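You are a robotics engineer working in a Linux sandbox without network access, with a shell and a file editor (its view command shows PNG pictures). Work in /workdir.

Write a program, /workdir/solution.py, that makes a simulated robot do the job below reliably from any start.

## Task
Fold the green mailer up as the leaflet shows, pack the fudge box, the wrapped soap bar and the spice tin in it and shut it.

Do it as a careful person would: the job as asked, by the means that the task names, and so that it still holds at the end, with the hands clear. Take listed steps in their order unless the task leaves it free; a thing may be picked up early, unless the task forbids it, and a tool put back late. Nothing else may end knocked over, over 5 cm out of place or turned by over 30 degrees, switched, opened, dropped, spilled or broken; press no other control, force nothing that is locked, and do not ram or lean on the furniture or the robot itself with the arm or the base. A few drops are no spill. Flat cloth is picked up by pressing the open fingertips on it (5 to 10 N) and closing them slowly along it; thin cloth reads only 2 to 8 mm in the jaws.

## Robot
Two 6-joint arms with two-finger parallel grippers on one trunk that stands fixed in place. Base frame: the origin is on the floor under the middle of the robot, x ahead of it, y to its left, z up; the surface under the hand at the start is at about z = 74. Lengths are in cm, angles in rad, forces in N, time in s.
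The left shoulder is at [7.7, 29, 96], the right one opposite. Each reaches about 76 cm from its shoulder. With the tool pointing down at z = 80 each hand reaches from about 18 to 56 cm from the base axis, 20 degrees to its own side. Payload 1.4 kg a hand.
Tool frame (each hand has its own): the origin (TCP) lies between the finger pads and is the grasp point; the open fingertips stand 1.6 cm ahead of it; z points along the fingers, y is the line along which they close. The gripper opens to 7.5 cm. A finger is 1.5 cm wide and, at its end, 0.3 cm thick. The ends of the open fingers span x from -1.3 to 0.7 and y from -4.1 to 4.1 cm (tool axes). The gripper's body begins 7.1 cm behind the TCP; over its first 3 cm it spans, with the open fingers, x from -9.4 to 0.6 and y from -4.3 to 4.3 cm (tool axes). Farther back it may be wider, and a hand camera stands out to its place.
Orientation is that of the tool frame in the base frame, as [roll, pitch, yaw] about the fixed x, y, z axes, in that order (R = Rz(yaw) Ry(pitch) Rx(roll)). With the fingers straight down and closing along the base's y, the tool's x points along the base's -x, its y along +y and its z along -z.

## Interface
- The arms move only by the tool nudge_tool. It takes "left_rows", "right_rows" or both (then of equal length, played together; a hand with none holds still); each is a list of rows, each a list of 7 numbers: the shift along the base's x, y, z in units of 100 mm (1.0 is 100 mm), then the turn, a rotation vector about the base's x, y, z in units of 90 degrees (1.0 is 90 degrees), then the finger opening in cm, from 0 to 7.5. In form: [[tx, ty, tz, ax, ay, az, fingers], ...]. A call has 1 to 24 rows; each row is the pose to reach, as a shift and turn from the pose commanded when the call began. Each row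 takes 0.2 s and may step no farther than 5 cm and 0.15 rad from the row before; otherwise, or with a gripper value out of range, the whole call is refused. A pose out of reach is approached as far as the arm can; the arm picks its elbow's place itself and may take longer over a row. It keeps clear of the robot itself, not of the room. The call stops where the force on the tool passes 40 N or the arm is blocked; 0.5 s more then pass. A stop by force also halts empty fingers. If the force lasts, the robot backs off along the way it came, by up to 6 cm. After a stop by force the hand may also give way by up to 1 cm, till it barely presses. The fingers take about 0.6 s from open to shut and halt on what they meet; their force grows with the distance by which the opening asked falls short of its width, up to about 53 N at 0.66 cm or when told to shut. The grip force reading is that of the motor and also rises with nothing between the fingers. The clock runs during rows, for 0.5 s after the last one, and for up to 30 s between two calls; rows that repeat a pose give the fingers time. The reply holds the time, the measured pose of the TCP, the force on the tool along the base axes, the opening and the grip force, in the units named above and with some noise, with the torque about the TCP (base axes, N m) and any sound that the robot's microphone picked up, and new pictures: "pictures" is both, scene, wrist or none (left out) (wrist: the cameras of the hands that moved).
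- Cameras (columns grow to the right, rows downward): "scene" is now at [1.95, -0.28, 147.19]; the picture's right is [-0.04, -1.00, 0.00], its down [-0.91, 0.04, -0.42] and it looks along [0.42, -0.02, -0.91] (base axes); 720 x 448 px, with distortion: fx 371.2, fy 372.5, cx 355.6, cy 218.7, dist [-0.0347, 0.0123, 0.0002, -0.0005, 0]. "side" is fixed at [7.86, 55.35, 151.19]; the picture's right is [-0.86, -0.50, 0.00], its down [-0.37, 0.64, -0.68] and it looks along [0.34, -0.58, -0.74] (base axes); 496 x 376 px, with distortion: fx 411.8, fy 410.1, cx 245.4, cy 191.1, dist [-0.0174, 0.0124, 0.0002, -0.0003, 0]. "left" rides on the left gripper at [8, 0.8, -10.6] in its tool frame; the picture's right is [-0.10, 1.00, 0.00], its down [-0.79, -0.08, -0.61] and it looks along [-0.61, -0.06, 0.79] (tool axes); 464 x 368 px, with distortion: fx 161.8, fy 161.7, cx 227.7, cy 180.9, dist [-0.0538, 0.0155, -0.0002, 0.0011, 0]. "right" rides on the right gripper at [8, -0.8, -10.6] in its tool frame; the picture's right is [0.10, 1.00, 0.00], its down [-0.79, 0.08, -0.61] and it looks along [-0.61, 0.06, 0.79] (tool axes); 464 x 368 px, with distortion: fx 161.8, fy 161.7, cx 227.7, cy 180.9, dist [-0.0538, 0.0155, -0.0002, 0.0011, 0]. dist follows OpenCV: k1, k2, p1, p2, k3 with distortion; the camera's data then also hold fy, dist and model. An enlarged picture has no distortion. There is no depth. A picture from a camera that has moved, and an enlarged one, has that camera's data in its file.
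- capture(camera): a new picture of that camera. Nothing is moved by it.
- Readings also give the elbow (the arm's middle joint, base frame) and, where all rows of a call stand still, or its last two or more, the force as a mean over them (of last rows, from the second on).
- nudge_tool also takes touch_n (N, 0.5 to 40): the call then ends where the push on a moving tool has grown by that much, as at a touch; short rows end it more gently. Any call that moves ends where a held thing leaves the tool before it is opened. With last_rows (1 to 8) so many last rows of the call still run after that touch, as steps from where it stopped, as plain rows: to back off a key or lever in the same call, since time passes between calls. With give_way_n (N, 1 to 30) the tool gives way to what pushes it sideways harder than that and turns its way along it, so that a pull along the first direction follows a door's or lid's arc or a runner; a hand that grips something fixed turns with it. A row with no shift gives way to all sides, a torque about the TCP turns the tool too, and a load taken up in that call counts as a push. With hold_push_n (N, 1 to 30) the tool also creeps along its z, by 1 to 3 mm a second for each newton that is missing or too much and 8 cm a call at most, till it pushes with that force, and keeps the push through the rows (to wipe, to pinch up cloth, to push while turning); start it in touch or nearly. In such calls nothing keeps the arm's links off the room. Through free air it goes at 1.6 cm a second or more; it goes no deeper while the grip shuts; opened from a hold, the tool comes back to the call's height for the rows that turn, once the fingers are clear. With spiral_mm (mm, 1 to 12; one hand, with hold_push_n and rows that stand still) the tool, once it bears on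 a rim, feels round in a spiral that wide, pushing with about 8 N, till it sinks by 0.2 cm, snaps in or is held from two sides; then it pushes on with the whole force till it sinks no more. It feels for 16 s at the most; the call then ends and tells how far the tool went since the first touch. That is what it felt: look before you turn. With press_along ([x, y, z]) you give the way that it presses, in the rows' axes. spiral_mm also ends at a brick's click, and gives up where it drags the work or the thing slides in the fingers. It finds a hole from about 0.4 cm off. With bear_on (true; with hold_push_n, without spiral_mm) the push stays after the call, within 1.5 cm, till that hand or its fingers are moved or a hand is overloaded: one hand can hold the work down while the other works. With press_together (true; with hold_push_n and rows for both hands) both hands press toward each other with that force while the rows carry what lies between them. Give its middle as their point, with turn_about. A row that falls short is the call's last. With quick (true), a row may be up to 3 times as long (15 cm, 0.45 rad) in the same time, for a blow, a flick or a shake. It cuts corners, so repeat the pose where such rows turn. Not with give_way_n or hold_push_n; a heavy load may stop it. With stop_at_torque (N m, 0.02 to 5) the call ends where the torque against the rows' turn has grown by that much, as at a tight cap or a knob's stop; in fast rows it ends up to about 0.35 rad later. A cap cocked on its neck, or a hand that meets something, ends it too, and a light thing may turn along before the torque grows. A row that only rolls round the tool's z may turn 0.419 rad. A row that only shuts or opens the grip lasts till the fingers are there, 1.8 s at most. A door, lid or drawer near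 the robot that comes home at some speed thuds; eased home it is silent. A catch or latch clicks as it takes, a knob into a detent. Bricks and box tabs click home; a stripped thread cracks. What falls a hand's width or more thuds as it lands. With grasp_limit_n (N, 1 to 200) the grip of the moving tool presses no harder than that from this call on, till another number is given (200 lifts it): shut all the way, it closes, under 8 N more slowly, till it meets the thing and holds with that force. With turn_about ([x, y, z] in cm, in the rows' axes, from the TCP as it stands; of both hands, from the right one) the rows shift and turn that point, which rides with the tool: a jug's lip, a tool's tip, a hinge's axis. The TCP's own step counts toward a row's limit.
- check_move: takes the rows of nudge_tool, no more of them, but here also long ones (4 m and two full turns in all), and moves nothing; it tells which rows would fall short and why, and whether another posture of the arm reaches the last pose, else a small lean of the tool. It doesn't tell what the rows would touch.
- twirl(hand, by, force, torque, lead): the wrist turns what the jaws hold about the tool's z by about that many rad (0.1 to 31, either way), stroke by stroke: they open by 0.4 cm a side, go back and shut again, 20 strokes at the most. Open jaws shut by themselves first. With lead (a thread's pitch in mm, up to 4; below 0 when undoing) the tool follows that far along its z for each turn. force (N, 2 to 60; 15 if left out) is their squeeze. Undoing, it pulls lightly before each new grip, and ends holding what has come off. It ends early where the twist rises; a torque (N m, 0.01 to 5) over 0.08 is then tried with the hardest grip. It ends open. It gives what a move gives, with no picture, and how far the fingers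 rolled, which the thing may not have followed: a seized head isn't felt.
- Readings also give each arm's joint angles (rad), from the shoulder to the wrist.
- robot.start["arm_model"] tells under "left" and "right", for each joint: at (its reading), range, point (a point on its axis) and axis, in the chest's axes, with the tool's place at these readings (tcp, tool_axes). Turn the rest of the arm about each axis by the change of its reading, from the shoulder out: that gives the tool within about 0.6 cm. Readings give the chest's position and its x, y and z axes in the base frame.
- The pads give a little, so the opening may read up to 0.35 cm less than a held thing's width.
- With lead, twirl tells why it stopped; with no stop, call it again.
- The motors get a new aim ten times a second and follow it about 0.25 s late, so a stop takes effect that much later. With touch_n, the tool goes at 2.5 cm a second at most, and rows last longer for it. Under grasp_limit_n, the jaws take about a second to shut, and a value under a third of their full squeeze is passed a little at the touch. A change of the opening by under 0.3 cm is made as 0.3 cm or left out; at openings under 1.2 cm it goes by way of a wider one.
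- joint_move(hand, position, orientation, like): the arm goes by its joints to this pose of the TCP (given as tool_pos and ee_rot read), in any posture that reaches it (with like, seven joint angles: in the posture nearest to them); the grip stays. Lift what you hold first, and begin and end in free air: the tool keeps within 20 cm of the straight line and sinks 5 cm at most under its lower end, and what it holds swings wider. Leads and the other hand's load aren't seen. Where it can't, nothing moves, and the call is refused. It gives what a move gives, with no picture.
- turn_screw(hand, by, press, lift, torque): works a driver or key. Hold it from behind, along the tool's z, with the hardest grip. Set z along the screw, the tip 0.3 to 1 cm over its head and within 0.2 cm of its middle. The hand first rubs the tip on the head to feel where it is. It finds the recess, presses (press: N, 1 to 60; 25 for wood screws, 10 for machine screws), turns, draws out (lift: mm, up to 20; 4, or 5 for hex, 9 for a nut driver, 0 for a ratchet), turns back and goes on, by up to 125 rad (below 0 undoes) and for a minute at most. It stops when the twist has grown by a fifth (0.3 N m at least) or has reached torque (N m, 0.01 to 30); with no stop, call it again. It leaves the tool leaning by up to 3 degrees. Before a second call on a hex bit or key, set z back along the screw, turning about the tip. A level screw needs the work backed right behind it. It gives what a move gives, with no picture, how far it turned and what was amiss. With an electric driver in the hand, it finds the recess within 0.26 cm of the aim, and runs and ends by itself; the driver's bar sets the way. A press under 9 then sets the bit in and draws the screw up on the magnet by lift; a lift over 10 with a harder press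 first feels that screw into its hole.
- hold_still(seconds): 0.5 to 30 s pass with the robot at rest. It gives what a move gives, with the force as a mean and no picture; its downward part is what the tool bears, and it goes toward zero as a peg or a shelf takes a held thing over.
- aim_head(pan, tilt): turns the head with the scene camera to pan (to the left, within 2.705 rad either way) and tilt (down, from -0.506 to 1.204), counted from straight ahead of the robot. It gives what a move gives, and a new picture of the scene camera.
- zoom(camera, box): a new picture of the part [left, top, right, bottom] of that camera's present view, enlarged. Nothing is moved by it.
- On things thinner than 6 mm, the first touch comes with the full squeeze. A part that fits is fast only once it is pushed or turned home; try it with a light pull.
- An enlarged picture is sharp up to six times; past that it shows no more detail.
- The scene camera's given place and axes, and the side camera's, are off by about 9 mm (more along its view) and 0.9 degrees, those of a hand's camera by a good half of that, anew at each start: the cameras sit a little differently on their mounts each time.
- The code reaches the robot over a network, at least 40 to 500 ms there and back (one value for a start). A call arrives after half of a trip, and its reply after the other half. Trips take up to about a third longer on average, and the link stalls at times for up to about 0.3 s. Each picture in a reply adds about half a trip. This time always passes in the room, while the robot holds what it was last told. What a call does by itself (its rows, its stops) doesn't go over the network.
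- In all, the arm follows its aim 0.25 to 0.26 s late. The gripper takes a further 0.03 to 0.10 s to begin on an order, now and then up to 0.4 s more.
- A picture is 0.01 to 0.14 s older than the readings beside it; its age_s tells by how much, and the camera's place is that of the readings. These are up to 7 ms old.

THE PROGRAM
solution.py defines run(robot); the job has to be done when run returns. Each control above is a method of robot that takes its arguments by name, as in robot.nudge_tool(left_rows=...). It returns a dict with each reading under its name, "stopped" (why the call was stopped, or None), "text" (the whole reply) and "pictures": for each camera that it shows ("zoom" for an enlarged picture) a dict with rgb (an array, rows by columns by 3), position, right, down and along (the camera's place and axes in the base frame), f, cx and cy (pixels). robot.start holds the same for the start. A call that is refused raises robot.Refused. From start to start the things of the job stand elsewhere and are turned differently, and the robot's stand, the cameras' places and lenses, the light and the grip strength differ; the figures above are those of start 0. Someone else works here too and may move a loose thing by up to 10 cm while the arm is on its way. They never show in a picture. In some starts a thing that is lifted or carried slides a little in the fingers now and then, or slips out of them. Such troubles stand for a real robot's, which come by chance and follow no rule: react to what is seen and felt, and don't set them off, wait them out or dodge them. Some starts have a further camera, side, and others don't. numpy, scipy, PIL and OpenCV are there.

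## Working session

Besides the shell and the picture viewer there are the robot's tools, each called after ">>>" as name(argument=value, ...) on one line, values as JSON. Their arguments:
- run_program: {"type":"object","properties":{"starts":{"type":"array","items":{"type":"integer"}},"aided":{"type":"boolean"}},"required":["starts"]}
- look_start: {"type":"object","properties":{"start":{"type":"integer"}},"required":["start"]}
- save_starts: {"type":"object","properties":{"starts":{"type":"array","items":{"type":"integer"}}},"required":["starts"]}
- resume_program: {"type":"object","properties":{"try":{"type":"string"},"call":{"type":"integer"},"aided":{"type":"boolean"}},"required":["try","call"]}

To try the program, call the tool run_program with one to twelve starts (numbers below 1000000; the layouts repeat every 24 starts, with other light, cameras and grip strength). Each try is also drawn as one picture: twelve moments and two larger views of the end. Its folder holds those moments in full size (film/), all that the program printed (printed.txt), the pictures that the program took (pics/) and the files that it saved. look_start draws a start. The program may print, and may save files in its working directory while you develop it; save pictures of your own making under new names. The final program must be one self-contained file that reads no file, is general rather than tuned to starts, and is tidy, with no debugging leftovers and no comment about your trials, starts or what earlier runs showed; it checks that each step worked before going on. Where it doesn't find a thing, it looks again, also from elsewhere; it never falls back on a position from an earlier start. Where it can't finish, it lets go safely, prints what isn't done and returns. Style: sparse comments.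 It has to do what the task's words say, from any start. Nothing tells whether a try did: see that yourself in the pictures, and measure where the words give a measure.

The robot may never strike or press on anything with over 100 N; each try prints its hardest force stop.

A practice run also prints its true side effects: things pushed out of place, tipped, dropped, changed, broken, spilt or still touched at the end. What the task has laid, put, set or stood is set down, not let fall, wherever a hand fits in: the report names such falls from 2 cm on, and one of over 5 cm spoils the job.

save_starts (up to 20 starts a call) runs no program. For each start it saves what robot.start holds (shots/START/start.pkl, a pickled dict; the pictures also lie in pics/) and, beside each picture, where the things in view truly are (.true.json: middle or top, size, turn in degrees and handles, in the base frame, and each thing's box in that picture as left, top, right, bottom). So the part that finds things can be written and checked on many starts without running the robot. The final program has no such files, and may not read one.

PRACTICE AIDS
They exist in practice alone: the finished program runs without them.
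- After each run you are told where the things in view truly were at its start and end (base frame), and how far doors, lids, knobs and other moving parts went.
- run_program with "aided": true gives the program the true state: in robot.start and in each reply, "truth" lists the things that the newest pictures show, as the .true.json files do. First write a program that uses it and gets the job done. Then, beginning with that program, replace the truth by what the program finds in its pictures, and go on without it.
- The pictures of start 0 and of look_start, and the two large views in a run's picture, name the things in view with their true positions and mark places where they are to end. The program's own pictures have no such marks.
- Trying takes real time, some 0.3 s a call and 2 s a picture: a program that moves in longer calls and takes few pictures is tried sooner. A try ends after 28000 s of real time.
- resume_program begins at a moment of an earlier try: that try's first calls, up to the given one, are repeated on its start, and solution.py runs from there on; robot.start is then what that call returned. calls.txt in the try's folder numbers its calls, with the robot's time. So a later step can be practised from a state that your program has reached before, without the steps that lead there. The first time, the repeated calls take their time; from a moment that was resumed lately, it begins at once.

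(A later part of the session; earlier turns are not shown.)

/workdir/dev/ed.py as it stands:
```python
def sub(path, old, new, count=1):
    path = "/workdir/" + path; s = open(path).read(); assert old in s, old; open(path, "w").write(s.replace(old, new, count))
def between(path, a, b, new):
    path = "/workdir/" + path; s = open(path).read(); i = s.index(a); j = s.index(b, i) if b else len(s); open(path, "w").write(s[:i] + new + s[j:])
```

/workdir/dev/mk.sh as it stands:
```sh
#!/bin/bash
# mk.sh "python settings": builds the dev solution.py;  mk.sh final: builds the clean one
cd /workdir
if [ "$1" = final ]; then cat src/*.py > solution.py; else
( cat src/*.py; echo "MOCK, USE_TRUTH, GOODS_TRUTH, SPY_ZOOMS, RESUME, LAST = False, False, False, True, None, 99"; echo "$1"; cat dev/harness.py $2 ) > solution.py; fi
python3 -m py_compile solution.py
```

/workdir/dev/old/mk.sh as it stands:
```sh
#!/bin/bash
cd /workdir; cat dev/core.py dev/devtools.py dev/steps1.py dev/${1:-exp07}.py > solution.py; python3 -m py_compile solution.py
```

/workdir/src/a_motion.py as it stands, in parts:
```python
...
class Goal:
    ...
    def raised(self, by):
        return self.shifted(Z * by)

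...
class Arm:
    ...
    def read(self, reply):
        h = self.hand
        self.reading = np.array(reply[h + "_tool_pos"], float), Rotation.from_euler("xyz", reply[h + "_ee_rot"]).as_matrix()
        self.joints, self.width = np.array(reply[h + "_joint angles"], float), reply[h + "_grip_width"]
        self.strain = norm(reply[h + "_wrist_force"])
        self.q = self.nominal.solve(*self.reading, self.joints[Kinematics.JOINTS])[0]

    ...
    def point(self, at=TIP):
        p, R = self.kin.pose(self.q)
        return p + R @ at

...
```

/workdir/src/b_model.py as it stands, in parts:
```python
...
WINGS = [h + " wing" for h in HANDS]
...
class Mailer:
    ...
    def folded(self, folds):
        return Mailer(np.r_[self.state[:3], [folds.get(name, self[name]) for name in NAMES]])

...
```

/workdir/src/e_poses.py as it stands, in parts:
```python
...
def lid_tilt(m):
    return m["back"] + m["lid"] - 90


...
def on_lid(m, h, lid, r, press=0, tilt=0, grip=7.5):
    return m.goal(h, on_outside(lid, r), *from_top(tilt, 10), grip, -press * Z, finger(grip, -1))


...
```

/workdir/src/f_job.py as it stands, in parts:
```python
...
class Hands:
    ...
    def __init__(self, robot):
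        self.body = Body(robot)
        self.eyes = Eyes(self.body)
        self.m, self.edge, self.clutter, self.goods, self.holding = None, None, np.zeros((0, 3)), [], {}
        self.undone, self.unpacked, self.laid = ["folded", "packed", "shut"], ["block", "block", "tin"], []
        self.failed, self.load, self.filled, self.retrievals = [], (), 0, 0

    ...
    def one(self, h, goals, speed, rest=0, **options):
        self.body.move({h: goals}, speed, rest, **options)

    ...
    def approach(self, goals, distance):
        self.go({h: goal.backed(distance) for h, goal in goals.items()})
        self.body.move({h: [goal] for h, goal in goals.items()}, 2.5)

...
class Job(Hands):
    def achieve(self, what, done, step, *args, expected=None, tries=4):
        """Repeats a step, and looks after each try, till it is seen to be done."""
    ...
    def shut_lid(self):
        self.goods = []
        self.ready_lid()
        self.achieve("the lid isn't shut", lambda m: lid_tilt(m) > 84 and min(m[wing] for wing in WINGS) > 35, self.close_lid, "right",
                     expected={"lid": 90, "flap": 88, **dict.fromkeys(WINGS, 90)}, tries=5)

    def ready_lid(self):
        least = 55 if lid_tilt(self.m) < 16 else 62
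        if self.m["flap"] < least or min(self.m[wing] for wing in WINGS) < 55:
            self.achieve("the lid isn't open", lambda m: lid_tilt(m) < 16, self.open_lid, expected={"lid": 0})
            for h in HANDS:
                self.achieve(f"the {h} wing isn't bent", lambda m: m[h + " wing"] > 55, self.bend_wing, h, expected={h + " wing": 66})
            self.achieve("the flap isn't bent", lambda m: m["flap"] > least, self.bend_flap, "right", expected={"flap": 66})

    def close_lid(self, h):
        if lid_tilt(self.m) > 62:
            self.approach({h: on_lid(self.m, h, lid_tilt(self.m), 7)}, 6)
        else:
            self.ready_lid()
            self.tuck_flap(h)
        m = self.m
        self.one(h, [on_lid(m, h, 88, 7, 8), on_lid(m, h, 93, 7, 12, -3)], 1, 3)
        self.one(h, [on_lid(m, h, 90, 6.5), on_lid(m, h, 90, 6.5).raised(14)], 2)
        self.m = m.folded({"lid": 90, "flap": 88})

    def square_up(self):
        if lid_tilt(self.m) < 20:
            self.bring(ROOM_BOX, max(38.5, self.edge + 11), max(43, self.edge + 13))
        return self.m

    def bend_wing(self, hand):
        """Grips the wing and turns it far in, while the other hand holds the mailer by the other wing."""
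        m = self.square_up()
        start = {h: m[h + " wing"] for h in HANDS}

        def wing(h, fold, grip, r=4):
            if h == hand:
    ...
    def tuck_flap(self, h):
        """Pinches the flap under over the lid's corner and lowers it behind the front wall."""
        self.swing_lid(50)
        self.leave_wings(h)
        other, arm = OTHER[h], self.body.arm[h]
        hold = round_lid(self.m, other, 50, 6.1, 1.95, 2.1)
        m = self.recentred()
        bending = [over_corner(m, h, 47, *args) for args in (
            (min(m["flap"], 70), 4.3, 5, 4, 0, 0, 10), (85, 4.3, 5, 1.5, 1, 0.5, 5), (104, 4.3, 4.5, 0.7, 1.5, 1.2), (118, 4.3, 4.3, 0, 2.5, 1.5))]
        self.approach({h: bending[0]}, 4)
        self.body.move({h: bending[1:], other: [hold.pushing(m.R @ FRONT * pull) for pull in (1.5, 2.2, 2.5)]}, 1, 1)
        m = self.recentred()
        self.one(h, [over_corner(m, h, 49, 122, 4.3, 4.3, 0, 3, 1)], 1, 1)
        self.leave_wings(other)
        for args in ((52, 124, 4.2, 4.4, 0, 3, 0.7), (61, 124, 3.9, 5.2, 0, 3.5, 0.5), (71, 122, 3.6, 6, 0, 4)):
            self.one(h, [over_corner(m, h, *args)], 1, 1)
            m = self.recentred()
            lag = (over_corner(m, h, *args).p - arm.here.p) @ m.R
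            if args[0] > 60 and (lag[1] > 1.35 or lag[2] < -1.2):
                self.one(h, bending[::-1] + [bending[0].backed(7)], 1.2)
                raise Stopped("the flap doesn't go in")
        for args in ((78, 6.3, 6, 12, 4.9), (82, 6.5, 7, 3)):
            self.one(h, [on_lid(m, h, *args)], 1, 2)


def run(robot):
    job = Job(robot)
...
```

```bash
cd /workdir; python3 - <<'E'
exec(open('dev/ed.py').read())
between('src/f_job.py', '''        self.achieve("the lid isn't shut",''', '''    def ready_lid(self):''',
'''        self.achieve("the lid isn't shut", lambda m: self.level and lid_tilt(m) > 84 and min(m[wing] for wing in WINGS) > 35,
                     self.close_lid, "right", expected={"lid": 90, "flap": 88, **dict.fromkeys(WINGS, 90)}, tries=7)

''')
between('src/f_job.py', '''    def close_lid(self, h):''', '''    def square_up(self):''',
'''    def close_lid(self, h):
        self.level = False
        if lid_tilt(self.m) > 62:
            self.press_lid(h)
        else:
            self.ready_lid()
            self.tuck_flap(h)
        self.m = self.m.folded({"lid": 90, "flap": 88})

    def press_lid(self, h):
        """Presses the lid home near its front edge, and feels whether it lies as low there as at its hinge."""
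        m, heights = self.m, []
        self.approach({h: on_lid(m, h, min(lid_tilt(m), 80) - 4, 8.5, grip=0)}, 6)
        for r in (8.5, 2):
            above = on_lid(m, h, 90, r, grip=0).raised(1.5)
            self.one(h, [above, on_lid(m, h, 90, r, 3, grip=0), on_lid(m, h, 91, r, 10, grip=0)], 0.8, 4)
            heights.append(self.body.arm[h].point()[2])
            self.one(h, [above], 1.5)
        self.one(h, [above.raised(12)], 2.5)
        self.level = heights[0] < heights[1] + 0.3

''')
sub('src/f_job.py', '''            self.one(h, [on_lid(m, h, *args)], 1, 2)
''', '''            self.one(h, [on_lid(m, h, *args)], 1, 2)
        self.one(h, [on_lid(m, h, 88, 7, 8), on_lid(m, h, 93, 7, 12, -3)], 1, 3)
        self.one(h, [on_lid(m, h, 90, 6.5), on_lid(m, h, 90, 6.5).raised(14)], 2)
''')
sub('src/f_job.py', "self.failed, self.load, self.filled, self.retrievals = [], (), 0, 0", "self.failed, self.load, self.filled, self.retrievals, self.level = [], (), 0, 0, False")
E
cat dev/ed.py; sed -n '/def shut_lid/,/def square_up/p' src/f_job.py; tail -32 src/f_job.py | head -22; cat dev/harness.py; cat dev/mock.py | head -80
```

```text
def sub(path, old, new, count=1):
    path = "/workdir/" + path; s = open(path).read(); assert old in s, old; open(path, "w").write(s.replace(old, new, count))
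def between(path, a, b, new):
    path = "/workdir/" + path; s = open(path).read(); i = s.index(a); j = s.index(b, i) if b else len(s); open(path, "w").write(s[:i] + new + s[j:])
    def shut_lid(self):
        self.goods = []
        self.ready_lid()
        self.achieve("the lid isn't shut", lambda m: self.level and lid_tilt(m) > 84 and min(m[wing] for wing in WINGS) > 35,
                     self.close_lid, "right", expected={"lid": 90, "flap": 88, **dict.fromkeys(WINGS, 90)}, tries=7)

    def ready_lid(self):
        least = 55 if lid_tilt(self.m) < 16 else 62
        if self.m["flap"] < least or min(self.m[wing] for wing in WINGS) < 55:
            self.achieve("the lid isn't open", lambda m: lid_tilt(m) < 16, self.open_lid, expected={"lid": 0})
            for h in HANDS:
                self.achieve(f"the {h} wing isn't bent", lambda m: m[h + " wing"] > 55, self.bend_wing, h, expected={h + " wing": 66})
            self.achieve("the flap isn't bent", lambda m: m["flap"] > least, self.bend_flap, "right", expected={"flap": 66})

    def close_lid(self, h):
        self.level = False
        if lid_tilt(self.m) > 62:
            self.press_lid(h)
        else:
            self.ready_lid()
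            self.tuck_flap(h)
        self.m = self.m.folded({"lid": 90, "flap": 88})

    def press_lid(self, h):
        """Presses the lid home near its front edge, and feels whether it lies as low there as at its hinge."""
        m, heights = self.m, []
        self.approach({h: on_lid(m, h, min(lid_tilt(m), 80) - 4, 8.5, grip=0)}, 6)
        for r in (8.5, 2):
            above = on_lid(m, h, 90, r, grip=0).raised(1.5)
            self.one(h, [above, on_lid(m, h, 90, r, 3, grip=0), on_lid(m, h, 91, r, 10, grip=0)], 0.8, 4)
            heights.append(self.body.arm[h].point()[2])
            self.one(h, [above], 1.5)
        self.one(h, [above.raised(12)], 2.5)
        self.level = heights[0] < heights[1] + 0.3

    def square_up(self):
        other, arm = OTHER[h], self.body.arm[h]
        hold = round_lid(self.m, other, 50, 6.1, 1.95, 2.1)
        m = self.recentred()
        bending = [over_corner(m, h, 47, *args) for args in (
            (min(m["flap"], 70), 4.3, 5, 4, 0, 0, 10), (85, 4.3, 5, 1.5, 1, 0.5, 5), (104, 4.3, 4.5, 0.7, 1.5, 1.2), (118, 4.3, 4.3, 0, 2.5, 1.5))]
        self.approach({h: bending[0]}, 4)
        self.body.move({h: bending[1:], other: [hold.pushing(m.R @ FRONT * pull) for pull in (1.5, 2.2, 2.5)]}, 1, 1)
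        m = self.recentred()
        self.one(h, [over_corner(m, h, 49, 122, 4.3, 4.3, 0, 3, 1)], 1, 1)
        self.leave_wings(other)
        for args in ((52, 124, 4.2, 4.4, 0, 3, 0.7), (61, 124, 3.9, 5.2, 0, 3.5, 0.5), (71, 122, 3.6, 6, 0, 4)):
            self.one(h, [over_corner(m, h, *args)], 1, 1)
            m = self.recentred()
            lag = (over_corner(m, h, *args).p - arm.here.p) @ m.R
            if args[0] > 60 and (lag[1] > 1.35 or lag[2] < -1.2):
                self.one(h, bending[::-1] + [bending[0].backed(7)], 1.2)
                raise Stopped("the flap doesn't go in")
        for args in ((78, 6.3, 6, 12, 4.9), (82, 6.5, 7, 3)):
            self.one(h, [on_lid(m, h, *args)], 1, 2)
        self.one(h, [on_lid(m, h, 88, 7, 8), on_lid(m, h, 93, 7, 12, -3)], 1, 3)
        self.one(h, [on_lid(m, h, 90, 6.5), on_lid(m, h, 90, 6.5).raised(14)], 2)


# ================================================================ DEV HARNESS
import pickle, builtins, time, traceback, os
np.set_printoptions(precision=1, suppress=True, linewidth=200)
def log(*a):
    with open("log.txt", "a") as f: builtins.print(*a, file=f)
def print(*a): log("PRINT", *a); builtins.print(*[str(x)[:160] for x in a])
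TRUE = {"front wall": "front", "back wall": "back", "lid": "lid"}
for _h in HANDS:
    TRUE.update({f"{_h} outer wall": f"{_h} outer", f"{_h} wall top": f"{_h} top", f"{_h} inner wall": f"{_h} inner",
                 f"{_h} front ear": f"{_h} front ear", f"{_h} back ear": f"{_h} back ear", f"{_h} lid wing": f"{_h} wing"})
GOODS = {"fudge box": "block", "wrapped soap bar": "block", "spice tin": "tin"}
def short(n): return "".join(w[0] for w in n.split()).upper() if " " in n else n
class Spy:
    def __init__(s, robot):
        s.robot = robot; s.start = robot.start; s.Refused = robot.Refused; s.things = {}; s.n = 0; s.t = 0; s.fresh = set(); s.shown = {}; s.job = None; s.G = None; s.pic = None
        s.note(robot.start, "start")
    def note(s, r, name):
        s.t = r.get("t", s.t)
        for p in (r.get("pictures") or {}).values(): s.pic = p
        for l in r["text"].split("\n"):
            if not re.match(r"(t:|stops so far|left_|right_|chest|head pan|(left|right) joints allow|[0-9.]+ times|taken|$)", l): log(f"  >>[{s.n}]", l[:230])
        s.fresh = set()
        for t in r.get("truth") or []:
            n = t["name"].replace("green mailer ", ""); n = TRUE.get(n, "flap" if "flap" in n else n)
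            s.things[n] = t; s.fresh.add(n)
    def derive(s):
        T, F = s.things, s.fresh
        if "green mailer" not in F: return
        c = vec(*T["green mailer"]["centre"]); a = rad(T["green mailer"]["yaw"]); u0 = vec(np.cos(a), np.sin(a), 0)
        vs = [vec(*T[f"{h} {n}"]["axis"]) * -SIDE[h] for h in HANDS for n in ("outer", "top", "inner") if f"{h} {n}" in F]
        us = [(vec(*T[f"{h} outer"]["pivot"]) - c) * SIDE[h] for h in HANDS if f"{h} outer" in F]
        u = unit(sum(us)) if us else u0
        if u0 @ u < 0: u0 = -u0
        if len(us) < 2: u = u0
        u = unit(u + u0)
        tilt = T["green mailer"]["tilt"]
        v = unit(sum(vs)) if vs else np.cross(Z, u) * np.cos(rad(tilt)) - Z * np.sin(rad(tilt)); v = unit(v - u * (u @ v)); w = np.cross(u, v)
        rock = -np.degrees(np.arcsin(v[2])); o = c + v * 5.65 - np.cross(Z, u) * 5.65
        s.pose = vec(o[0], o[1], (np.degrees(np.arctan2(u[1], u[0])) + 180) % 180 - 90)
        def ang(part, sign):
            d = [vec(*T[f"{h} {part}"]["axis"]) * -SIDE[h] for h in HANDS if f"{h} {part}" in F]
            return np.degrees(np.arctan2(sign * sum(d) @ w, sum(d) @ v)) if d else None
        def put(n, val):
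            if n not in F and val is not None: T[n] = dict(now=(val + 60) % 360 - 60); F.add(n)
        put("base", rock if abs(rock) > 1.5 else 0); put("front", ang("front ear", -1)); put("back", ang("back ear", 1))
        l = ang("wing", 1)
        if l is not None and "back" in T: put("lid", l - T["back"]["now"])
    def mapped(s, p, turn=0):
        if s.G is None: return vec(*p), turn
        a, b = s.G; q = b.point(a.local(vec(*p))); return q, turn + b.turn - a.turn
    def truth(s, m):
        s.derive()
        if not hasattr(s, "pose"): return m
        p, turn = s.mapped((*s.pose[:2], TABLE), s.pose[2])
        return m.folded({n: s.things[n]["now"] for n in NAMES if n in s.fresh}).at(p[0], p[1], turn)
    def changes(s):
        s.derive(); out = []
        if "green mailer" in s.fresh:
            p, turn = s.mapped((*s.pose[:2], TABLE), s.pose[2]); p = vec(p[0], p[1], turn / 4)
            if norm(p - s.shown.get("box", 0)) > 0.35: s.shown["box"] = p; out.append(f"box({p[0]:.1f},{p[1]:.1f},{turn:.0f})")
        for n in NAMES:
            if n in s.fresh and abs(s.things[n]["now"] - s.shown.get(n, 0)) > 2.5: s.shown[n] = s.things[n]["now"]; out.append(f"{short(n)}={s.shown[n]:.0f}")
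        if s.step in ("bend_flap", "close_lid") and "flap" in s.fresh and s.job.m:
            hinge = s.mapped(s.things["flap"]["pivot"])[0]; a = s.job.body.arm["right"]; m = s.job.m
            out.append(f"hinge{m.local(hinge)[1:]} rear{m.local(a.point(finger(a.width, -1)))[1:]} front{m.local(a.point(finger(a.width, 1)))[1:]}")
        for n in GOODS:
            if n in s.fresh and norm(vec(*s.things[n]["centre"]) - s.shown.get(n, 0)) > 0.6:
                s.shown[n] = vec(*s.things[n]["centre"]); out.append(f"{n.split()[-2]}{s.job.m.local(s.mapped(s.shown[n])[0]) if s.job and s.job.m else s.shown[n]}t{s.things[n]['tilt']}")
        return " ".join(out)
    def __getattr__(s, name):
        f = getattr(s.robot, name)
        def call(*a, **k):
            r = f(*a, **k); s.n += 1; s.note(r, name); return r
        return call

_play = Body.play
def logged_play(b, rows, **k):
    try: _play(b, rows, **k)
    finally:
        s = b.robot; m = s.job.m
        if rows and m:
            out = []
            for h in rows:
                a = b.arm[h]
                if norm(a.here.p - parked(h).p) > 4: out.append(f"{h[0]}{m.local(a.point(), h)} d{(m.local(m.origin + a.shortfall, h))} g{a.width:.1f}" + (f" F{a.strain:.0f}" if a.strain > 24 else ""))
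            ch = s.changes()
            if out or ch: log(f" [{s.n}]", *out, "|", ch)
Body.play = logged_play

_mailer, _goods, _gauge, _wrist = Eyes.mailer, Eyes.goods, Eyes.gauge_arms, Eyes.wrist
STORE = []
def store(kind, view, pic, **k):
    if MOCK: return
    ok, png = cv2.imencode(".png", pic["rgb"])
    with open("views.pkl", "ab") as f: pickle.dump(dict(kind=kind, pic={**pic, "rgb": png}, pose=view.pose, **k), f)
_follow, _close_up = follow, Eyes.close_up
def follow(view, guesses, changed):
    s = SPY[0]
    if MOCK: return guesses[0], 1
    expected = guesses[0]; true = s.truth(expected) if s.things else None; fresh = [n for n in NAMES if n in s.fresh]
    store("mailer", view, s.pic, balls=s.job.eyes.balls(), n=s.n, expected=expected.state, guesses=[g.state for g in guesses], changed=list(changed), true=true and true.state, fresh=fresh, step=s.step, goods={n: (s.mapped(s.things[n]["centre"], s.things[n]["yaw"])) for n in GOODS if n in s.things})
    m, sup = (true, 1) if USE_TRUTH else _follow(view, guesses, changed); err = []
    if true:
        e = m.state - true.state
        if norm(e[:2]) > 0.3 or abs(e[2]) > 1.2: err.append(f"pose{e[:3]}")
        err += [f"{short(n)}:{m[n]:.0f}/{true[n]:.0f}" for n in fresh if abs(m[n] - true[n]) > (3 if n in ("front", "back") else 7) and n[-3:] not in ("top", "ner")]
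        err += [f"{h[0]}roll:{m.roll(h):.0f}/{true.roll(h):.0f}" for h in HANDS if abs(m.roll(h) - true.roll(h)) > 8 and h + " inner" in fresh]
    hide = [f"{h} {p}" for h in m.latched for p in SIDE_PARTS]
    log(f"LOOK[{s.n}] ({m.x:.1f},{m.y:.1f},{m.turn:.0f}) s{sup:.2f}", *m.latched, *[f"{short(n)}={m[n]:.0f}" for n in NAMES if abs(m[n]) > 4 and n not in hide], *(["ERR"] + err if err else [])); s.changes()
    return m, sup
SPY = [None]
def dev_mailer(e, guesses, changed):
    return guesses[0] if MOCK else _mailer(e, guesses, changed)
if MOCK: Eyes.close_up = lambda *a: None; Eyes.near = None
Eyes.mailer = dev_mailer
def true_goods(s, kind):
    return [Good(kind, HALF_SIZES[kind][-("soap" in n)], p, rot(Z, t)) for n, k in GOODS.items() if k == kind and n in s.things for p, t in [s.mapped(s.things[n]["centre"], s.things[n]["yaw"])]]
def dev_goods(e, kinds, places):
    s = e.robot
    found = [] if MOCK else _goods(e, kinds, places); out = []
    for g in found:
        true = true_goods(s, g.kind); t = min(true, key=lambda t: norm(t.centre - g.centre)) if true else g
        out.append(f"{g.kind}{g.centre[:2]} s{g.support:.2f} e{norm(g.centre - t.centre):.1f},{(np.degrees(rotvec(g.axes @ t.axes.T)[2]) + 90) % 180 - 90 if g.kind != 'tin' else 0:.0f}")
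    log("GOODS", len(kinds), *out)
    if MOCK: return [g for k in sorted(set(kinds)) for g in true_goods(s, k)[::-1][:kinds.count(k)]]
    return found
Eyes.goods = dev_goods
_slide, _filling = slide_in_hand, filling
def slide_in_hand(view, good):
    v = 0 if MOCK else _slide(view, good); log(f"   slide {v:.1f}"); return v
def filling(view, m):
    v = 30 * SPY[0].tried.count("14") + 30 * SPY[0].tried.count("15") + 30 * SPY[0].tried.count("16") if MOCK else _filling(view, m); log(f"   filling {v:.0f}"); return v
_side = lid_from_side
def lid_from_side(view, m):
    if MOCK: return m
    s = SPY[0]; new = _side(view, m); t = s.truth(m); log(f"SIDE lid {new['lid']:.0f}/{t['lid']:.0f} flap {new['flap']:.0f}/{t['flap']:.0f}")
    store("side", view, s.pic, balls=s.job.eyes.balls(), n=s.n, expected=m.state, true=t.state, changed=["lid", "flap"]); return new
def dev_gauge(e, blank, sights):
    s = e.robot
    new = blank if MOCK else _gauge(e, blank, sights)
    if s.things:
        if not MOCK: e.close_up(new.surface(), 5)
        true = s.truth(new); s.G = (true, new)
        log("gauge", {h: len(v) for h, v in sights.items()}, "frame error", new.state[:3] - true.state[:3], "head", e.fix * vec(1, 1, 1, 57, 57, 57))
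    for h, arm in e.body.arm.items():
        if not MOCK: log("  ", h, "residuals", np.round([norm(change_between(pose, nudged(arm.kin.pose(q), e.mount[h]))[:3] * 1) * 10 for q, pose, w in [(q, (p[0] + new.origin - blank.origin, p[1]), w) for q, p, w in sights[h]]], 1), "mm; offsets", np.degrees(arm.nominal.at - arm.kin.at))
    return new
Eyes.gauge_arms = dev_gauge
def dev_wrist(e, h):
    view = _wrist(e, h); s = e.robot
    if s.job.m: store("wrist", view, s.pic, balls=e.balls(), n=s.n, hand=h, step=s.step, tool=e.body.arm[h].kin.pose(e.body.arm[h].q), goods={n: (s.mapped(s.things[n]["centre"], s.things[n]["yaw"])) for n in GOODS if n in s.fresh})
    return view
Eyes.wrist = dev_wrist

class Done(Exception): pass
_achieve, _size_up = Job.achieve, Job.size_up
def save(job, k):
    s = job.body.robot; job.body.robot = job.eyes.robot = None
    if not MOCK: pickle.dump(dict(job={**vars(job), "body": {**vars(job.body), "arm": {h: {**vars(a), "kin": vars(a.kin), "nominal": vars(a.nominal)} for h, a in job.body.arm.items()}}, "eyes": {k: v for k, v in vars(job.eyes).items() if k not in ("body", "wide", "near")}, "m": job.m.state, "failed": [], "goods": [vars(g) for g in job.goods]}, start={k: ({c: {**p, "rgb": None} for c, p in v.items()} if k == "pictures" else v) for k, v in s.start.items()}, n=s.n, things=s.things, G=s.G and [m.state for m in s.G], wide={**vars(job.eyes.wide), "image": None, "hidden": None}), open(f"ck{k}.pkl", "wb"))
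    job.body.robot = job.eyes.robot = s
def dev_achieve(job, what, done, step, *args, **k):
    s = job.body.robot; s.k = getattr(s, "k", 0) + 1 if "k" in vars(s) else 1
    if RESUME and s.k < RESUME[1]: return
    if s.k > LAST: raise Done()
    def logged(*a):
        s.step = step.__name__; save(job, s.k) if not os.path.exists(f"ck{s.k}.pkl") else save(job, f"{s.k}_{s.n}")
        log(f"== {s.k} {step.__name__} {a} call {s.n} t {s.t:.0f}"); s.tried.append(f"{s.k}"); return step(*a)
    logged.__name__ = step.__name__
    return _achieve(job, what, done, logged, *args, **k)
Job.achieve = dev_achieve
def dev_size_up(job):
    if not RESUME:
        _size_up(job); log("edge", job.edge, "clutter", len(job.clutter))
Job.size_up = dev_size_up
def bare(cls, d):
    o = object.__new__(cls); vars(o).update(d); return o
def run(robot):
    s = SPY[0] = Spy(robot); s.step = "size_up"; s.tried = []
    if RESUME:
        ck = pickle.load(open(f"/workdir/runs/{RESUME[0]}/ck{RESUME[2] if len(RESUME) > 2 else RESUME[1]}.pkl", "rb")); s.start, s.n = ck["start"], ck["n"]; s.things = ck["things"] | s.things; s.G = ck["G"] and [Mailer(g) for g in ck["G"]]
    job = s.job = Job(s)
    if RESUME:
        d = ck["job"]; vars(job).update({k: v for k, v in d.items() if k not in ("body", "eyes")}); job.m = Mailer(d["m"]); job.goods = [bare(Good, g) for g in d["goods"] if "half" in g]; job.unpacked = ["block", "block", "tin"]; job.failed = []; job.undone = [1, 2, 3]; job.retrievals = 0; job.laid = []; job.body.clicked = set(job.m.latched)
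        for h, a in d["body"]["arm"].items(): vars(job.body.arm[h]).update({"adrift": True, **a, "kin": bare(Kinematics, a["kin"]), "nominal": bare(Kinematics, a["nominal"])})
        vars(job.eyes).update({**d["eyes"], "robot": s, "wide": bare(View, ck["wide"])})
        job.eyes.near = job.eyes.close_up(job.m.surface(), 5)
        if RESUME[1] > 16: Job.pack_goods = lambda job: (setattr(s, "k", 20 if RESUME[1] > 20 else 16), job.unpacked.clear())
    try: job.run(); print("FINISHED")
    except Done: print("until here")
    except (Stuck, Stopped) as why: print("NOT FINISHED", why); job.let_go()
    except Exception: log(traceback.format_exc()); print("CRASH", traceback.format_exc()[-150:])
    print("steps", " ".join(s.tried), f"t {s.t:.0f}")
"""Kinematic dry run: python3 dev/mock.py layouts... ; prints reach, keep-out and clearance troubles."""
import sys, glob, json, pickle, os, time
src = "".join(open(f).read() for f in sorted(glob.glob("/workdir/src/*.py")))
exec(src + "\nMOCK, USE_TRUTH, GOODS_TRUTH, SPY_ZOOMS, RESUME, LAST = True, True, True, False, None, 99\n" + open("/workdir/dev/harness.py").read())
os.chdir("/tmp")
class Mock:
    Refused = KeyError
    def __init__(s, n):
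        s.start = pickle.load(open(f"/workdir/shots/{n}/start.pkl", "rb")); T = {}
        for f in sorted(glob.glob(f"/workdir/shots/{n}/pics/*.true.json")):
            d = json.load(open(f))
            for t in (d if isinstance(d, list) else d.get("things", d)): T.setdefault(t["name"], t)
        s.start["truth"] = list(T.values()); s.arm = {h: Arm(h, s.start) for h in HANDS}; s.t = 0; s.bad = {}
    def flag(s, what, value):
        key = (s.spy.k if "k" in vars(s.spy) else 0, s.spy.step, what); s.bad[key] = max(s.bad.get(key, -99), value)
    def nudge_tool(s, left_rows=None, right_rows=None, **k):
        rows = {h: r for h, r in (("left", left_rows), ("right", right_rows)) if r}; base = {h: s.arm[h].sent for h in rows}; job = s.spy.job
        assert len({len(r) for r in rows.values()}) == 1
        free = job.m and "go" in (sys._getframe(5).f_code.co_name,) or job.m and sys._getframe(6).f_code.co_name == "carry"
        room = Room(np.r_[job.things(), job.m.surface()] if free else job.clutter) if job.m else None
        for i in range(len(next(iter(rows.values())))):
            for h, r in rows.items():
                a, r = s.arm[h], r[i]; p, R = base[h][0] + vec(*r[:3]) * 10, turned(vec(*r[3:6]) * np.pi / 2) @ base[h][1]
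                assert norm(p - a.sent[0]) < 5 and norm(rotvec(R @ a.sent[1].T)) < 0.15 and 0 <= r[6] <= 7.5
                a.sent = p, R; a.q, miss = a.kin.solve(p, R, a.q); a.width = r[6]
                if miss > 1.5: s.flag(h + " cmd miss", miss)
                cam = p + R @ vec(8, 0, -11.7)
                if cam[0] < 19 and cam[2] < 93: s.flag(h + " keepout", 19 - cam[0])
                if room:
                    c, rr = a.kin.spheres(a.q, a.width); keep = slice(None) if free else c[:, 2] > 79; gap = (room.clearance(c) - rr)[keep].min()
                    if gap < 0.3: s.flag(h + (" route" if free else " clutter/body"), -gap)
            (c1, r1), (c2, r2) = (a.kin.spheres(a.q, a.width) for a in s.arm.values())
            gap = (norm(c1[:, None] - c2, axis=-1) - r1[:, None] - r2).min()
            if gap < 4.2: s.flag("arms gap", -gap)
            s.t += 0.2
        s.t += 0.9; out = dict(stopped=None, text="heard: click" if s.spy.step == "roll_side" and any(a.contact is PALM for a in job.body.arm.values()) else "", t=s.t)
        for h, a in s.arm.items():
            b = job.body.arm[h]; p, R = b.nominal.pose(b.want)
            w = a.width if a.width > 0.3 else 4.6 if s.spy.step == "pack" else 0.2
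            out.update({h + "_tool_pos": p, h + "_ee_rot": Rotation.from_matrix(R).as_euler("xyz"), h + "_joint angles": np.insert(b.want, 2, 0), h + "_grip_width": w, h + "_wrist_force": [0, 0, 0]})
        return out
    def aim_head(s, **k): return dict(text="", pictures=s.start["pictures"])
    capture = aim_head
    def joint_move(s, **k): raise KeyError()
_path = Arm.path
def path(a, goal, speed):
    out = _path(a, goal, speed); p, R = a.kin.pose(out[-1, :6]); miss = norm(np.r_[p - goal.p, 20 * rotvec(R @ goal.R.T)])
    if miss > 0.3: R0.flag(a.hand + " IK miss", miss)
    return out
Arm.path = path
Eyes.gauge_head = lambda e, blank: blank
Eyes.sight = lambda e, h, blank: []
Eyes.wrist = lambda e, h: None
_spy = Spy.__init__
def spy(s, robot): _spy(s, robot); robot.spy = s; s.keep = set(s.fresh)
Spy.__init__ = spy
def truth(s, m): s.fresh = set(s.keep); s.derive(); s.fresh = set(); return m.at(*s.pose)
Spy.truth = truth
log = lambda *a: None
if os.environ.get("V"): log = builtins.print
for n in map(int, sys.argv[1:]):
    R0 = Mock(n); t0 = time.time(); builtins.print("layout", n); run(R0)
    for (k, step, what), v in R0.bad.items(): builtins.print(f"   {k} {step}: {what} {v:.1f}")
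    builtins.print(f"   cpu {time.time() - t0:.0f}")
```

```bash
cd /workdir; timeout 200 python3 dev/mock.py 1 5 2>&1 | tail -30; dev/mk.sh ""
```

```text
layout 1
FINISHED
steps 1 2 3 4 5 6 7 8 9 11 13 14 15 16 18 19 20 21 21 t 929
   2 start_creases: right keepout 0.0
   3 raise_back: left clutter/body 0.2
   3 raise_back: arms gap -1.7
   7 fold_ears: arms gap -3.7
   13 roll_side: arms gap -1.2
   13 roll_side: right keepout 0.0
   19 bend_wing: arms gap -2.8
   cpu 26
layout 5
FINISHED
steps 1 2 3 4 5 6 7 8 9 11 13 14 15 16 18 19 20 21 21 t 928
   3 raise_back: arms gap -1.8
   6 fold_ears: arms gap -4.1
   7 fold_ears: arms gap -4.1
   13 roll_side: arms gap -1.8
   13 roll_side: left keepout 0.0
   13 roll_side: right keepout 0.0
   19 bend_wing: arms gap -3.1
   21 close_lid: right IK miss 0.6
   cpu 24
```

>>> run_program(starts=[459,481,482,483,484,486,491,494,497,499,502,503], aided=true)

```text
start 459: the program ran to its end; ended at 1074 s after 520 calls; force stops 0; side effects: none; picture: runs/127_start459/film.png
truly, at the start (base frame, cm): green mailer middle [43.2, 7.7, 74.1], turned -143.0 degrees; fudge box middle [34.5, -30.1, 75.0], turned -93.0 degrees; green mailer inside top [43.5, 7.3, 74.3], turned -143.0 degrees; wrapped soap bar middle [48.0, -29.6, 75.0], turned -69.0 degrees; spice tin middle [43.6, 34.1, 75.0], turned -87.0 degrees; green mailer front wall middle [38.0, 14.6, 74.1], turned to 0.0 degrees (shut 90.0, open 0.0); green mailer left front ear middle [47.6, 21.7, 74.1], turned to -0.0 degrees (shut 90.0, open 0.0); green mailer right front ear middle [28.5, 7.3, 74.1], turned to -0.0 degrees (shut 90.0, open 0.0); green mailer left outer wall middle [53.5, 15.4, 74.1], turned to -0.0 degrees (shut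 90.0, open 0.0); green mailer right outer wall middle [33.0, -0.1, 74.1], turned to -0.0 degrees (shut 90.0, open 0.0); green mailer left wall top middle [56.2, 17.5, 74.1], turned to 0.0 degrees (shut 90.0, open 0.0); green mailer right wall top middle [30.3, -2.2, 74.1], turned to 0.0 degrees (shut 90.0, open 0.0); green mailer back wall middle [48.5, 0.7, 74.1], turned to -0.0 degrees (shut 90.0, open 0.0); green mailer left inner wall middle [58.9, 19.5, 74.1], turned to 0.0 degrees (shut 90.0, open 0.0); green mailer right inner wall middle [27.6, -4.2, 74.1], turned to 0.0 degrees (shut 90.0, open 0.0); green mailer left back ear middle [58.0, 8.1, 74.1], turned to 0.0 degrees (shut 90.0, open 0.0)
truly, at the end (base frame, cm): green mailer middle [40.1, 0.4, 74.1], turned -90.0 degrees; fudge box middle [39.8, -5.0, 75.3], turned -180.0 degrees; green mailer inside top [40.5, 0.4, 74.3], turned -90.0 degrees; wrapped soap bar middle [40.1, 5.6, 75.3], turned 2.0 degrees; spice tin middle [39.7, 0.4, 75.3], turned 162.0 degrees; green mailer left wall top middle [40.2, 9.9, 80.2], turned to 92.6 degrees (shut 90.0, open 0.0); green mailer right wall top middle [40.1, -9.1, 80.2], turned to 92.2 degrees (shut 90.0, open 0.0); green mailer left front ear middle [37.0, 9.9, 77.1], turned to 89.5 degrees (shut 90.0, open 0.0); green mailer right front ear middle [36.9, -9.1, 77.1], turned to 89.5 degrees (shut 90.0, open 0.0); green mailer left outer wall middle [40.2, 10.3, 77.2], turned to 89.6 degrees (shut 90.0, open 0.0); green mailer right outer wall middle [40.1, -9.4, 77.2], turned to 89.6 degrees (shut 90.0, open 0.0); green mailer left inner wall middle [40.2, 9.6, 77.2], turned to 86.7 degrees (shut 90.0, open 0.0); green mailer left lid wing middle [40.2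, 9.2, 77.8], turned to 89.0 degrees (shut 90.0, open 0.0); green mailer right inner wall middle [40.1, -8.7, 77.2], turned to 87.2 degrees (shut 90.0, open 0.0); green mailer right lid wing middle [40.1, -8.3, 77.8], turned to 89.0 degrees (shut 90.0, open 0.0); green mailer left back ear middle [43.2, 9.9, 77.0], turned to 89.5 degrees (shut 90.0, open 0.0)
truly, parts that move: green mailer front wall turns from 90 (shut) to 0 (open) degrees: 0 at the start, 0 to 160.9 on the way, 89.2 at the end; green mailer left front ear turns from 90 (shut) to 0 (open) degrees: -0 at the start, -77 to 172 on the way, 89.5 at the end; green mailer right front ear turns from 90 (shut) to 0 (open) degrees: -0 at the start, -77 to 172 on the way, 89.5 at the end; green mailer left outer wall turns from 90 (shut) to 0 (open) degrees: -0 at the start, -6.2 to 91.5 on the way, 89.6 at the end; green mailer right outer wall turns from 90 (shut) to 0 (open) degrees: -0 at the start, -4.8 to 97.3 on the way, 89.6 at the end; green mailer left wall top turns from 90 (shut) to 0 (open) degrees: 0 at the start, -1.5 to 94.9 on the way, 92.6 at the end; green mailer right wall top turns from 90 (shut) to 0 (open) degrees: 0 at the start, -1.7 to 94.9 on the way, 92.2 at the end; green mailer back wall turns from 90 (shut) to 0 (open) degrees: -0 at the start, -0 to 147.4 on the way, 91.2 at the end
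FINISHED
steps 1 2 3 4 5 6 7 8 9 11 12 13 14 15 16 18 19 20 21 21 t 1074

start 481: the program ran to its end; ended at 1339 s after 597 calls; force stops 0; side effects: none; picture: runs/127_start481/film.png
truly, at the start (base frame, cm): green mailer middle [29.1, 11.4, 74.1], turned -101.0 degrees; fudge box middle [27.1, -30.3, 75.0], turned -68.0 degrees; green mailer inside top [29.5, 11.4, 74.3], turned -101.0 degrees; wrapped soap bar middle [39.3, -24.2, 75.0], turned -113.0 degrees; spice tin middle [33.0, 37.0, 75.0], turned -90.0 degrees; green mailer right wall top middle [26.0, -4.6, 74.1], turned to 0.0 degrees (shut 90.0, open 0.0); green mailer right inner wall middle [25.4, -7.8, 74.1], turned to 0.0 degrees (shut 90.0, open 0.0); green mailer right outer wall middle [26.7, -1.2, 74.1], turned to -0.0 degrees (shut 90.0, open 0.0); green mailer right back ear middle [35.3, -1.9, 74.1], turned to 0.0 degrees (shut 90.0, open 0.0); green mailer left outer wall middle [31.5, 24.1, 74.1], turned to -0.0 degrees (shut 90.0, open 0.0); green mailer right front ear middle [18.4, 1.3, 74.1], turned to -0.0 degrees (shut 90.0, open 0.0); green mailer front wall middle [20.5, 13.1, 74.1], turned to 0.0 degrees (shut 90.0, open 0.0); green mailer back wall middle [37.6, 9.8, 74.1], turned to -0.0 degrees (shut 90.0, open 0.0); green mailer left front ear middle [22.9, 24.8, 74.1], turned to -0.0 degrees (shut 90.0, open 0.0); green mailer left wall top middle [32.1, 27.4, 74.1], turned to 0.0 degrees (shut 90.0, open 0.0); green mailer left back ear middle [39.7, 21.6, 74.1], turned to 0.0 degrees (shut 90.0, open 0.0)
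truly, at the end (base frame, cm): green mailer middle [40.1, 0.0, 74.1], turned -92.0 degrees; fudge box middle [39.7, -5.5, 75.3], turned 0.0 degrees; green mailer inside top [40.5, 0.0, 74.3], turned -92.0 degrees; wrapped soap bar middle [40.3, 5.0, 75.3], turned -179.0 degrees; spice tin middle [40.2, 0.1, 75.3], turned 149.0 degrees; green mailer right wall top middle [39.8, -9.5, 80.2], turned to 92.1 degrees (shut 90.0, open 0.0); napkin middle [57.3, -48.3, 76.7], its own corners [[61.1, -48.1, 74.6], [65.0, -54.4, 76.5], [48.7, -61.2, 74.6], [49.4, -36.4, 78.4]], 36% lying open; green mailer right front ear middle [36.6, -9.4, 77.1], turned to 89.6 degrees (shut 90.0, open 0.0); green mailer left wall top middle [40.3, 9.5, 80.2], turned to 92.1 degrees (shut 90.0, open 0.0); linen basket middle [57.0, -50.5, 77.2], turned -90.0 degrees; green mailer right outer wall middle [39.8, -9.9, 77.2], turned to 89.6 degrees (shut 90.0, open 0.0); green mailer left front ear middle [37.2, 9.6, 77.1], turned to 89.6 degrees (shut 90.0, open 0.0); green mailer right inner wall middle [39.8, -9.2, 77.2], turned to 87.2 degrees (shut 90.0, open 0.0); green mailer right lid wing middle [39.9, -8.8, 77.8], turned to 89.0 degrees (shut 90.0, open 0.0); green mailer left outer wall middle [40.3, 9.8, 77.2], turned to 89.6 degrees (shut 90.0, open 0.0); green mailer left inner wall middle [40.3, 9.1, 77.2], turned to 87.2 degrees (shut 90.0, open 0.0)
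truly, parts that move: green mailer right wall top turns from 90 (shut) to 0 (open) degrees: 0 at the start, -2 to 95 on the way, 92.1 at the end; green mailer right inner wall turns from 90 (shut) to 0 (open) degrees: 0 at the start, -0.1 to 138 on the way, 87.2 at the end; green mailer right outer wall turns from 90 (shut) to 0 (open) degrees: -0 at the start, -3.8 to 96.4 on the way, 89.6 at the end; green mailer right back ear turns from 90 (shut) to 0 (open) degrees: 0 at the start, -24 to 159.2 on the way, 89.5 at the end; green mailer left outer wall turns from 90 (shut) to 0 (open) degrees: -0 at the start, -6.5 to 91.5 on the way, 89.6 at the end; green mailer right front ear turns from 90 (shut) to 0 (open) degrees: -0 at the start, -76.3 to 172 on the way, 89.6 at the end; green mailer front wall turns from 90 (shut) to 0 (open) degrees: 0 at the start, 0 to 160.7 on the way, 89.3 at the end; green mailer back wall turns from 90 (shut) to 0 (open) degrees: -0 at the start, -0.1 to 147.9 on the way, 91.1 at the end
FINISHED
steps 1 1 2 3 4 5 6 7 8 9 11 12 13 14 15 16 18 19 20 21 21 t 1339

start 482: the program ran to its end; ended at 1084 s after 532 calls; force stops 0; side effects: none; picture: runs/127_start482/film.png
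truly, at the start (base frame, cm): green mailer middle [38.6, 1.6, 74.1], turned -86.0 degrees; fudge box middle [34.6, -25.5, 75.0], turned -60.0 degrees; green mailer inside top [39.0, 1.6, 74.3], turned -86.0 degrees; wrapped soap bar middle [48.0, -25.0, 75.0], turned -90.0 degrees; spice tin middle [44.6, 35.1, 75.0], turned -100.0 degrees; green mailer right front ear middle [31.0, -11.0, 74.1], turned to -0.0 degrees (shut 90.0, open 0.0); green mailer right outer wall middle [39.6, -11.3, 74.1], turned to -0.0 degrees (shut 90.0, open 0.0); green mailer right wall top middle [39.8, -14.7, 74.1], turned to 0.0 degrees (shut 90.0, open 0.0); green mailer left front ear middle [29.2, 12.9, 74.1], turned to -0.0 degrees (shut 90.0, open 0.0); green mailer right inner wall middle [40.1, -18.0, 74.1], turned to 0.0 degrees (shut 90.0, open 0.0); green mailer front wall middle [30.0, 0.9, 74.1], turned to 0.0 degrees (shut 90.0, open 0.0); green mailer left outer wall middle [37.6, 14.4, 74.1], turned to -0.0 degrees (shut 90.0, open 0.0); green mailer left wall top middle [37.4, 17.8, 74.1], turned to 0.0 degrees (shut 90.0, open 0.0); green mailer left inner wall middle [37.1, 21.1, 74.1], turned to 0.0 degrees (shut 90.0, open 0.0); green mailer right back ear middle [48.1, -9.7, 74.1], turned to 0.0 degrees (shut 90.0, open 0.0); green mailer left back ear middle [46.3, 14.2, 74.1], turned to 0.0 degrees (shut 90.0, open 0.0)
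truly, at the end (base frame, cm): green mailer middle [41.6, 1.9, 74.1], turned -88.0 degrees; fudge box middle [41.8, -3.6, 75.3], turned 5.0 degrees; green mailer inside top [42.0, 1.9, 74.3], turned -88.0 degrees; wrapped soap bar middle [41.2, 6.6, 75.3], turned -175.0 degrees; spice tin middle [41.6, 1.5, 75.3], turned 164.0 degrees; green mailer left wall top middle [41.3, 11.4, 80.2], turned to 92.4 degrees (shut 90.0, open 0.0); green mailer left front ear middle [38.1, 11.3, 77.1], turned to 89.6 degrees (shut 90.0, open 0.0); green mailer left outer wall middle [41.3, 11.8, 77.2], turned to 89.6 degrees (shut 90.0, open 0.0); green mailer left inner wall middle [41.3, 11.0, 77.2], turned to 87.0 degrees (shut 90.0, open 0.0); green mailer left lid wing middle [41.4, 10.6, 77.8], turned to 89.0 degrees (shut 90.0, open 0.0); green mailer right wall top middle [42.0, -7.6, 80.2], turned to 92.2 degrees (shut 90.0, open 0.0); green mailer left back ear middle [44.4, 11.5, 77.0], turned to 89.5 degrees (shut 90.0, open 0.0); green mailer right front ear middle [38.8, -7.7, 77.1], turned to 89.6 degrees (shut 90.0, open 0.0); green mailer right outer wall middle [42.0, -7.9, 77.2], turned to 89.6 degrees (shut 90.0, open 0.0); green mailer right inner wall middle [42.0, -7.2, 77.2], turned to 87.1 degrees (shut 90.0, open 0.0); green mailer right lid wing middle [42.0, -6.8, 77.8], turned to 89.0 degrees (shut 90.0, open 0.0)
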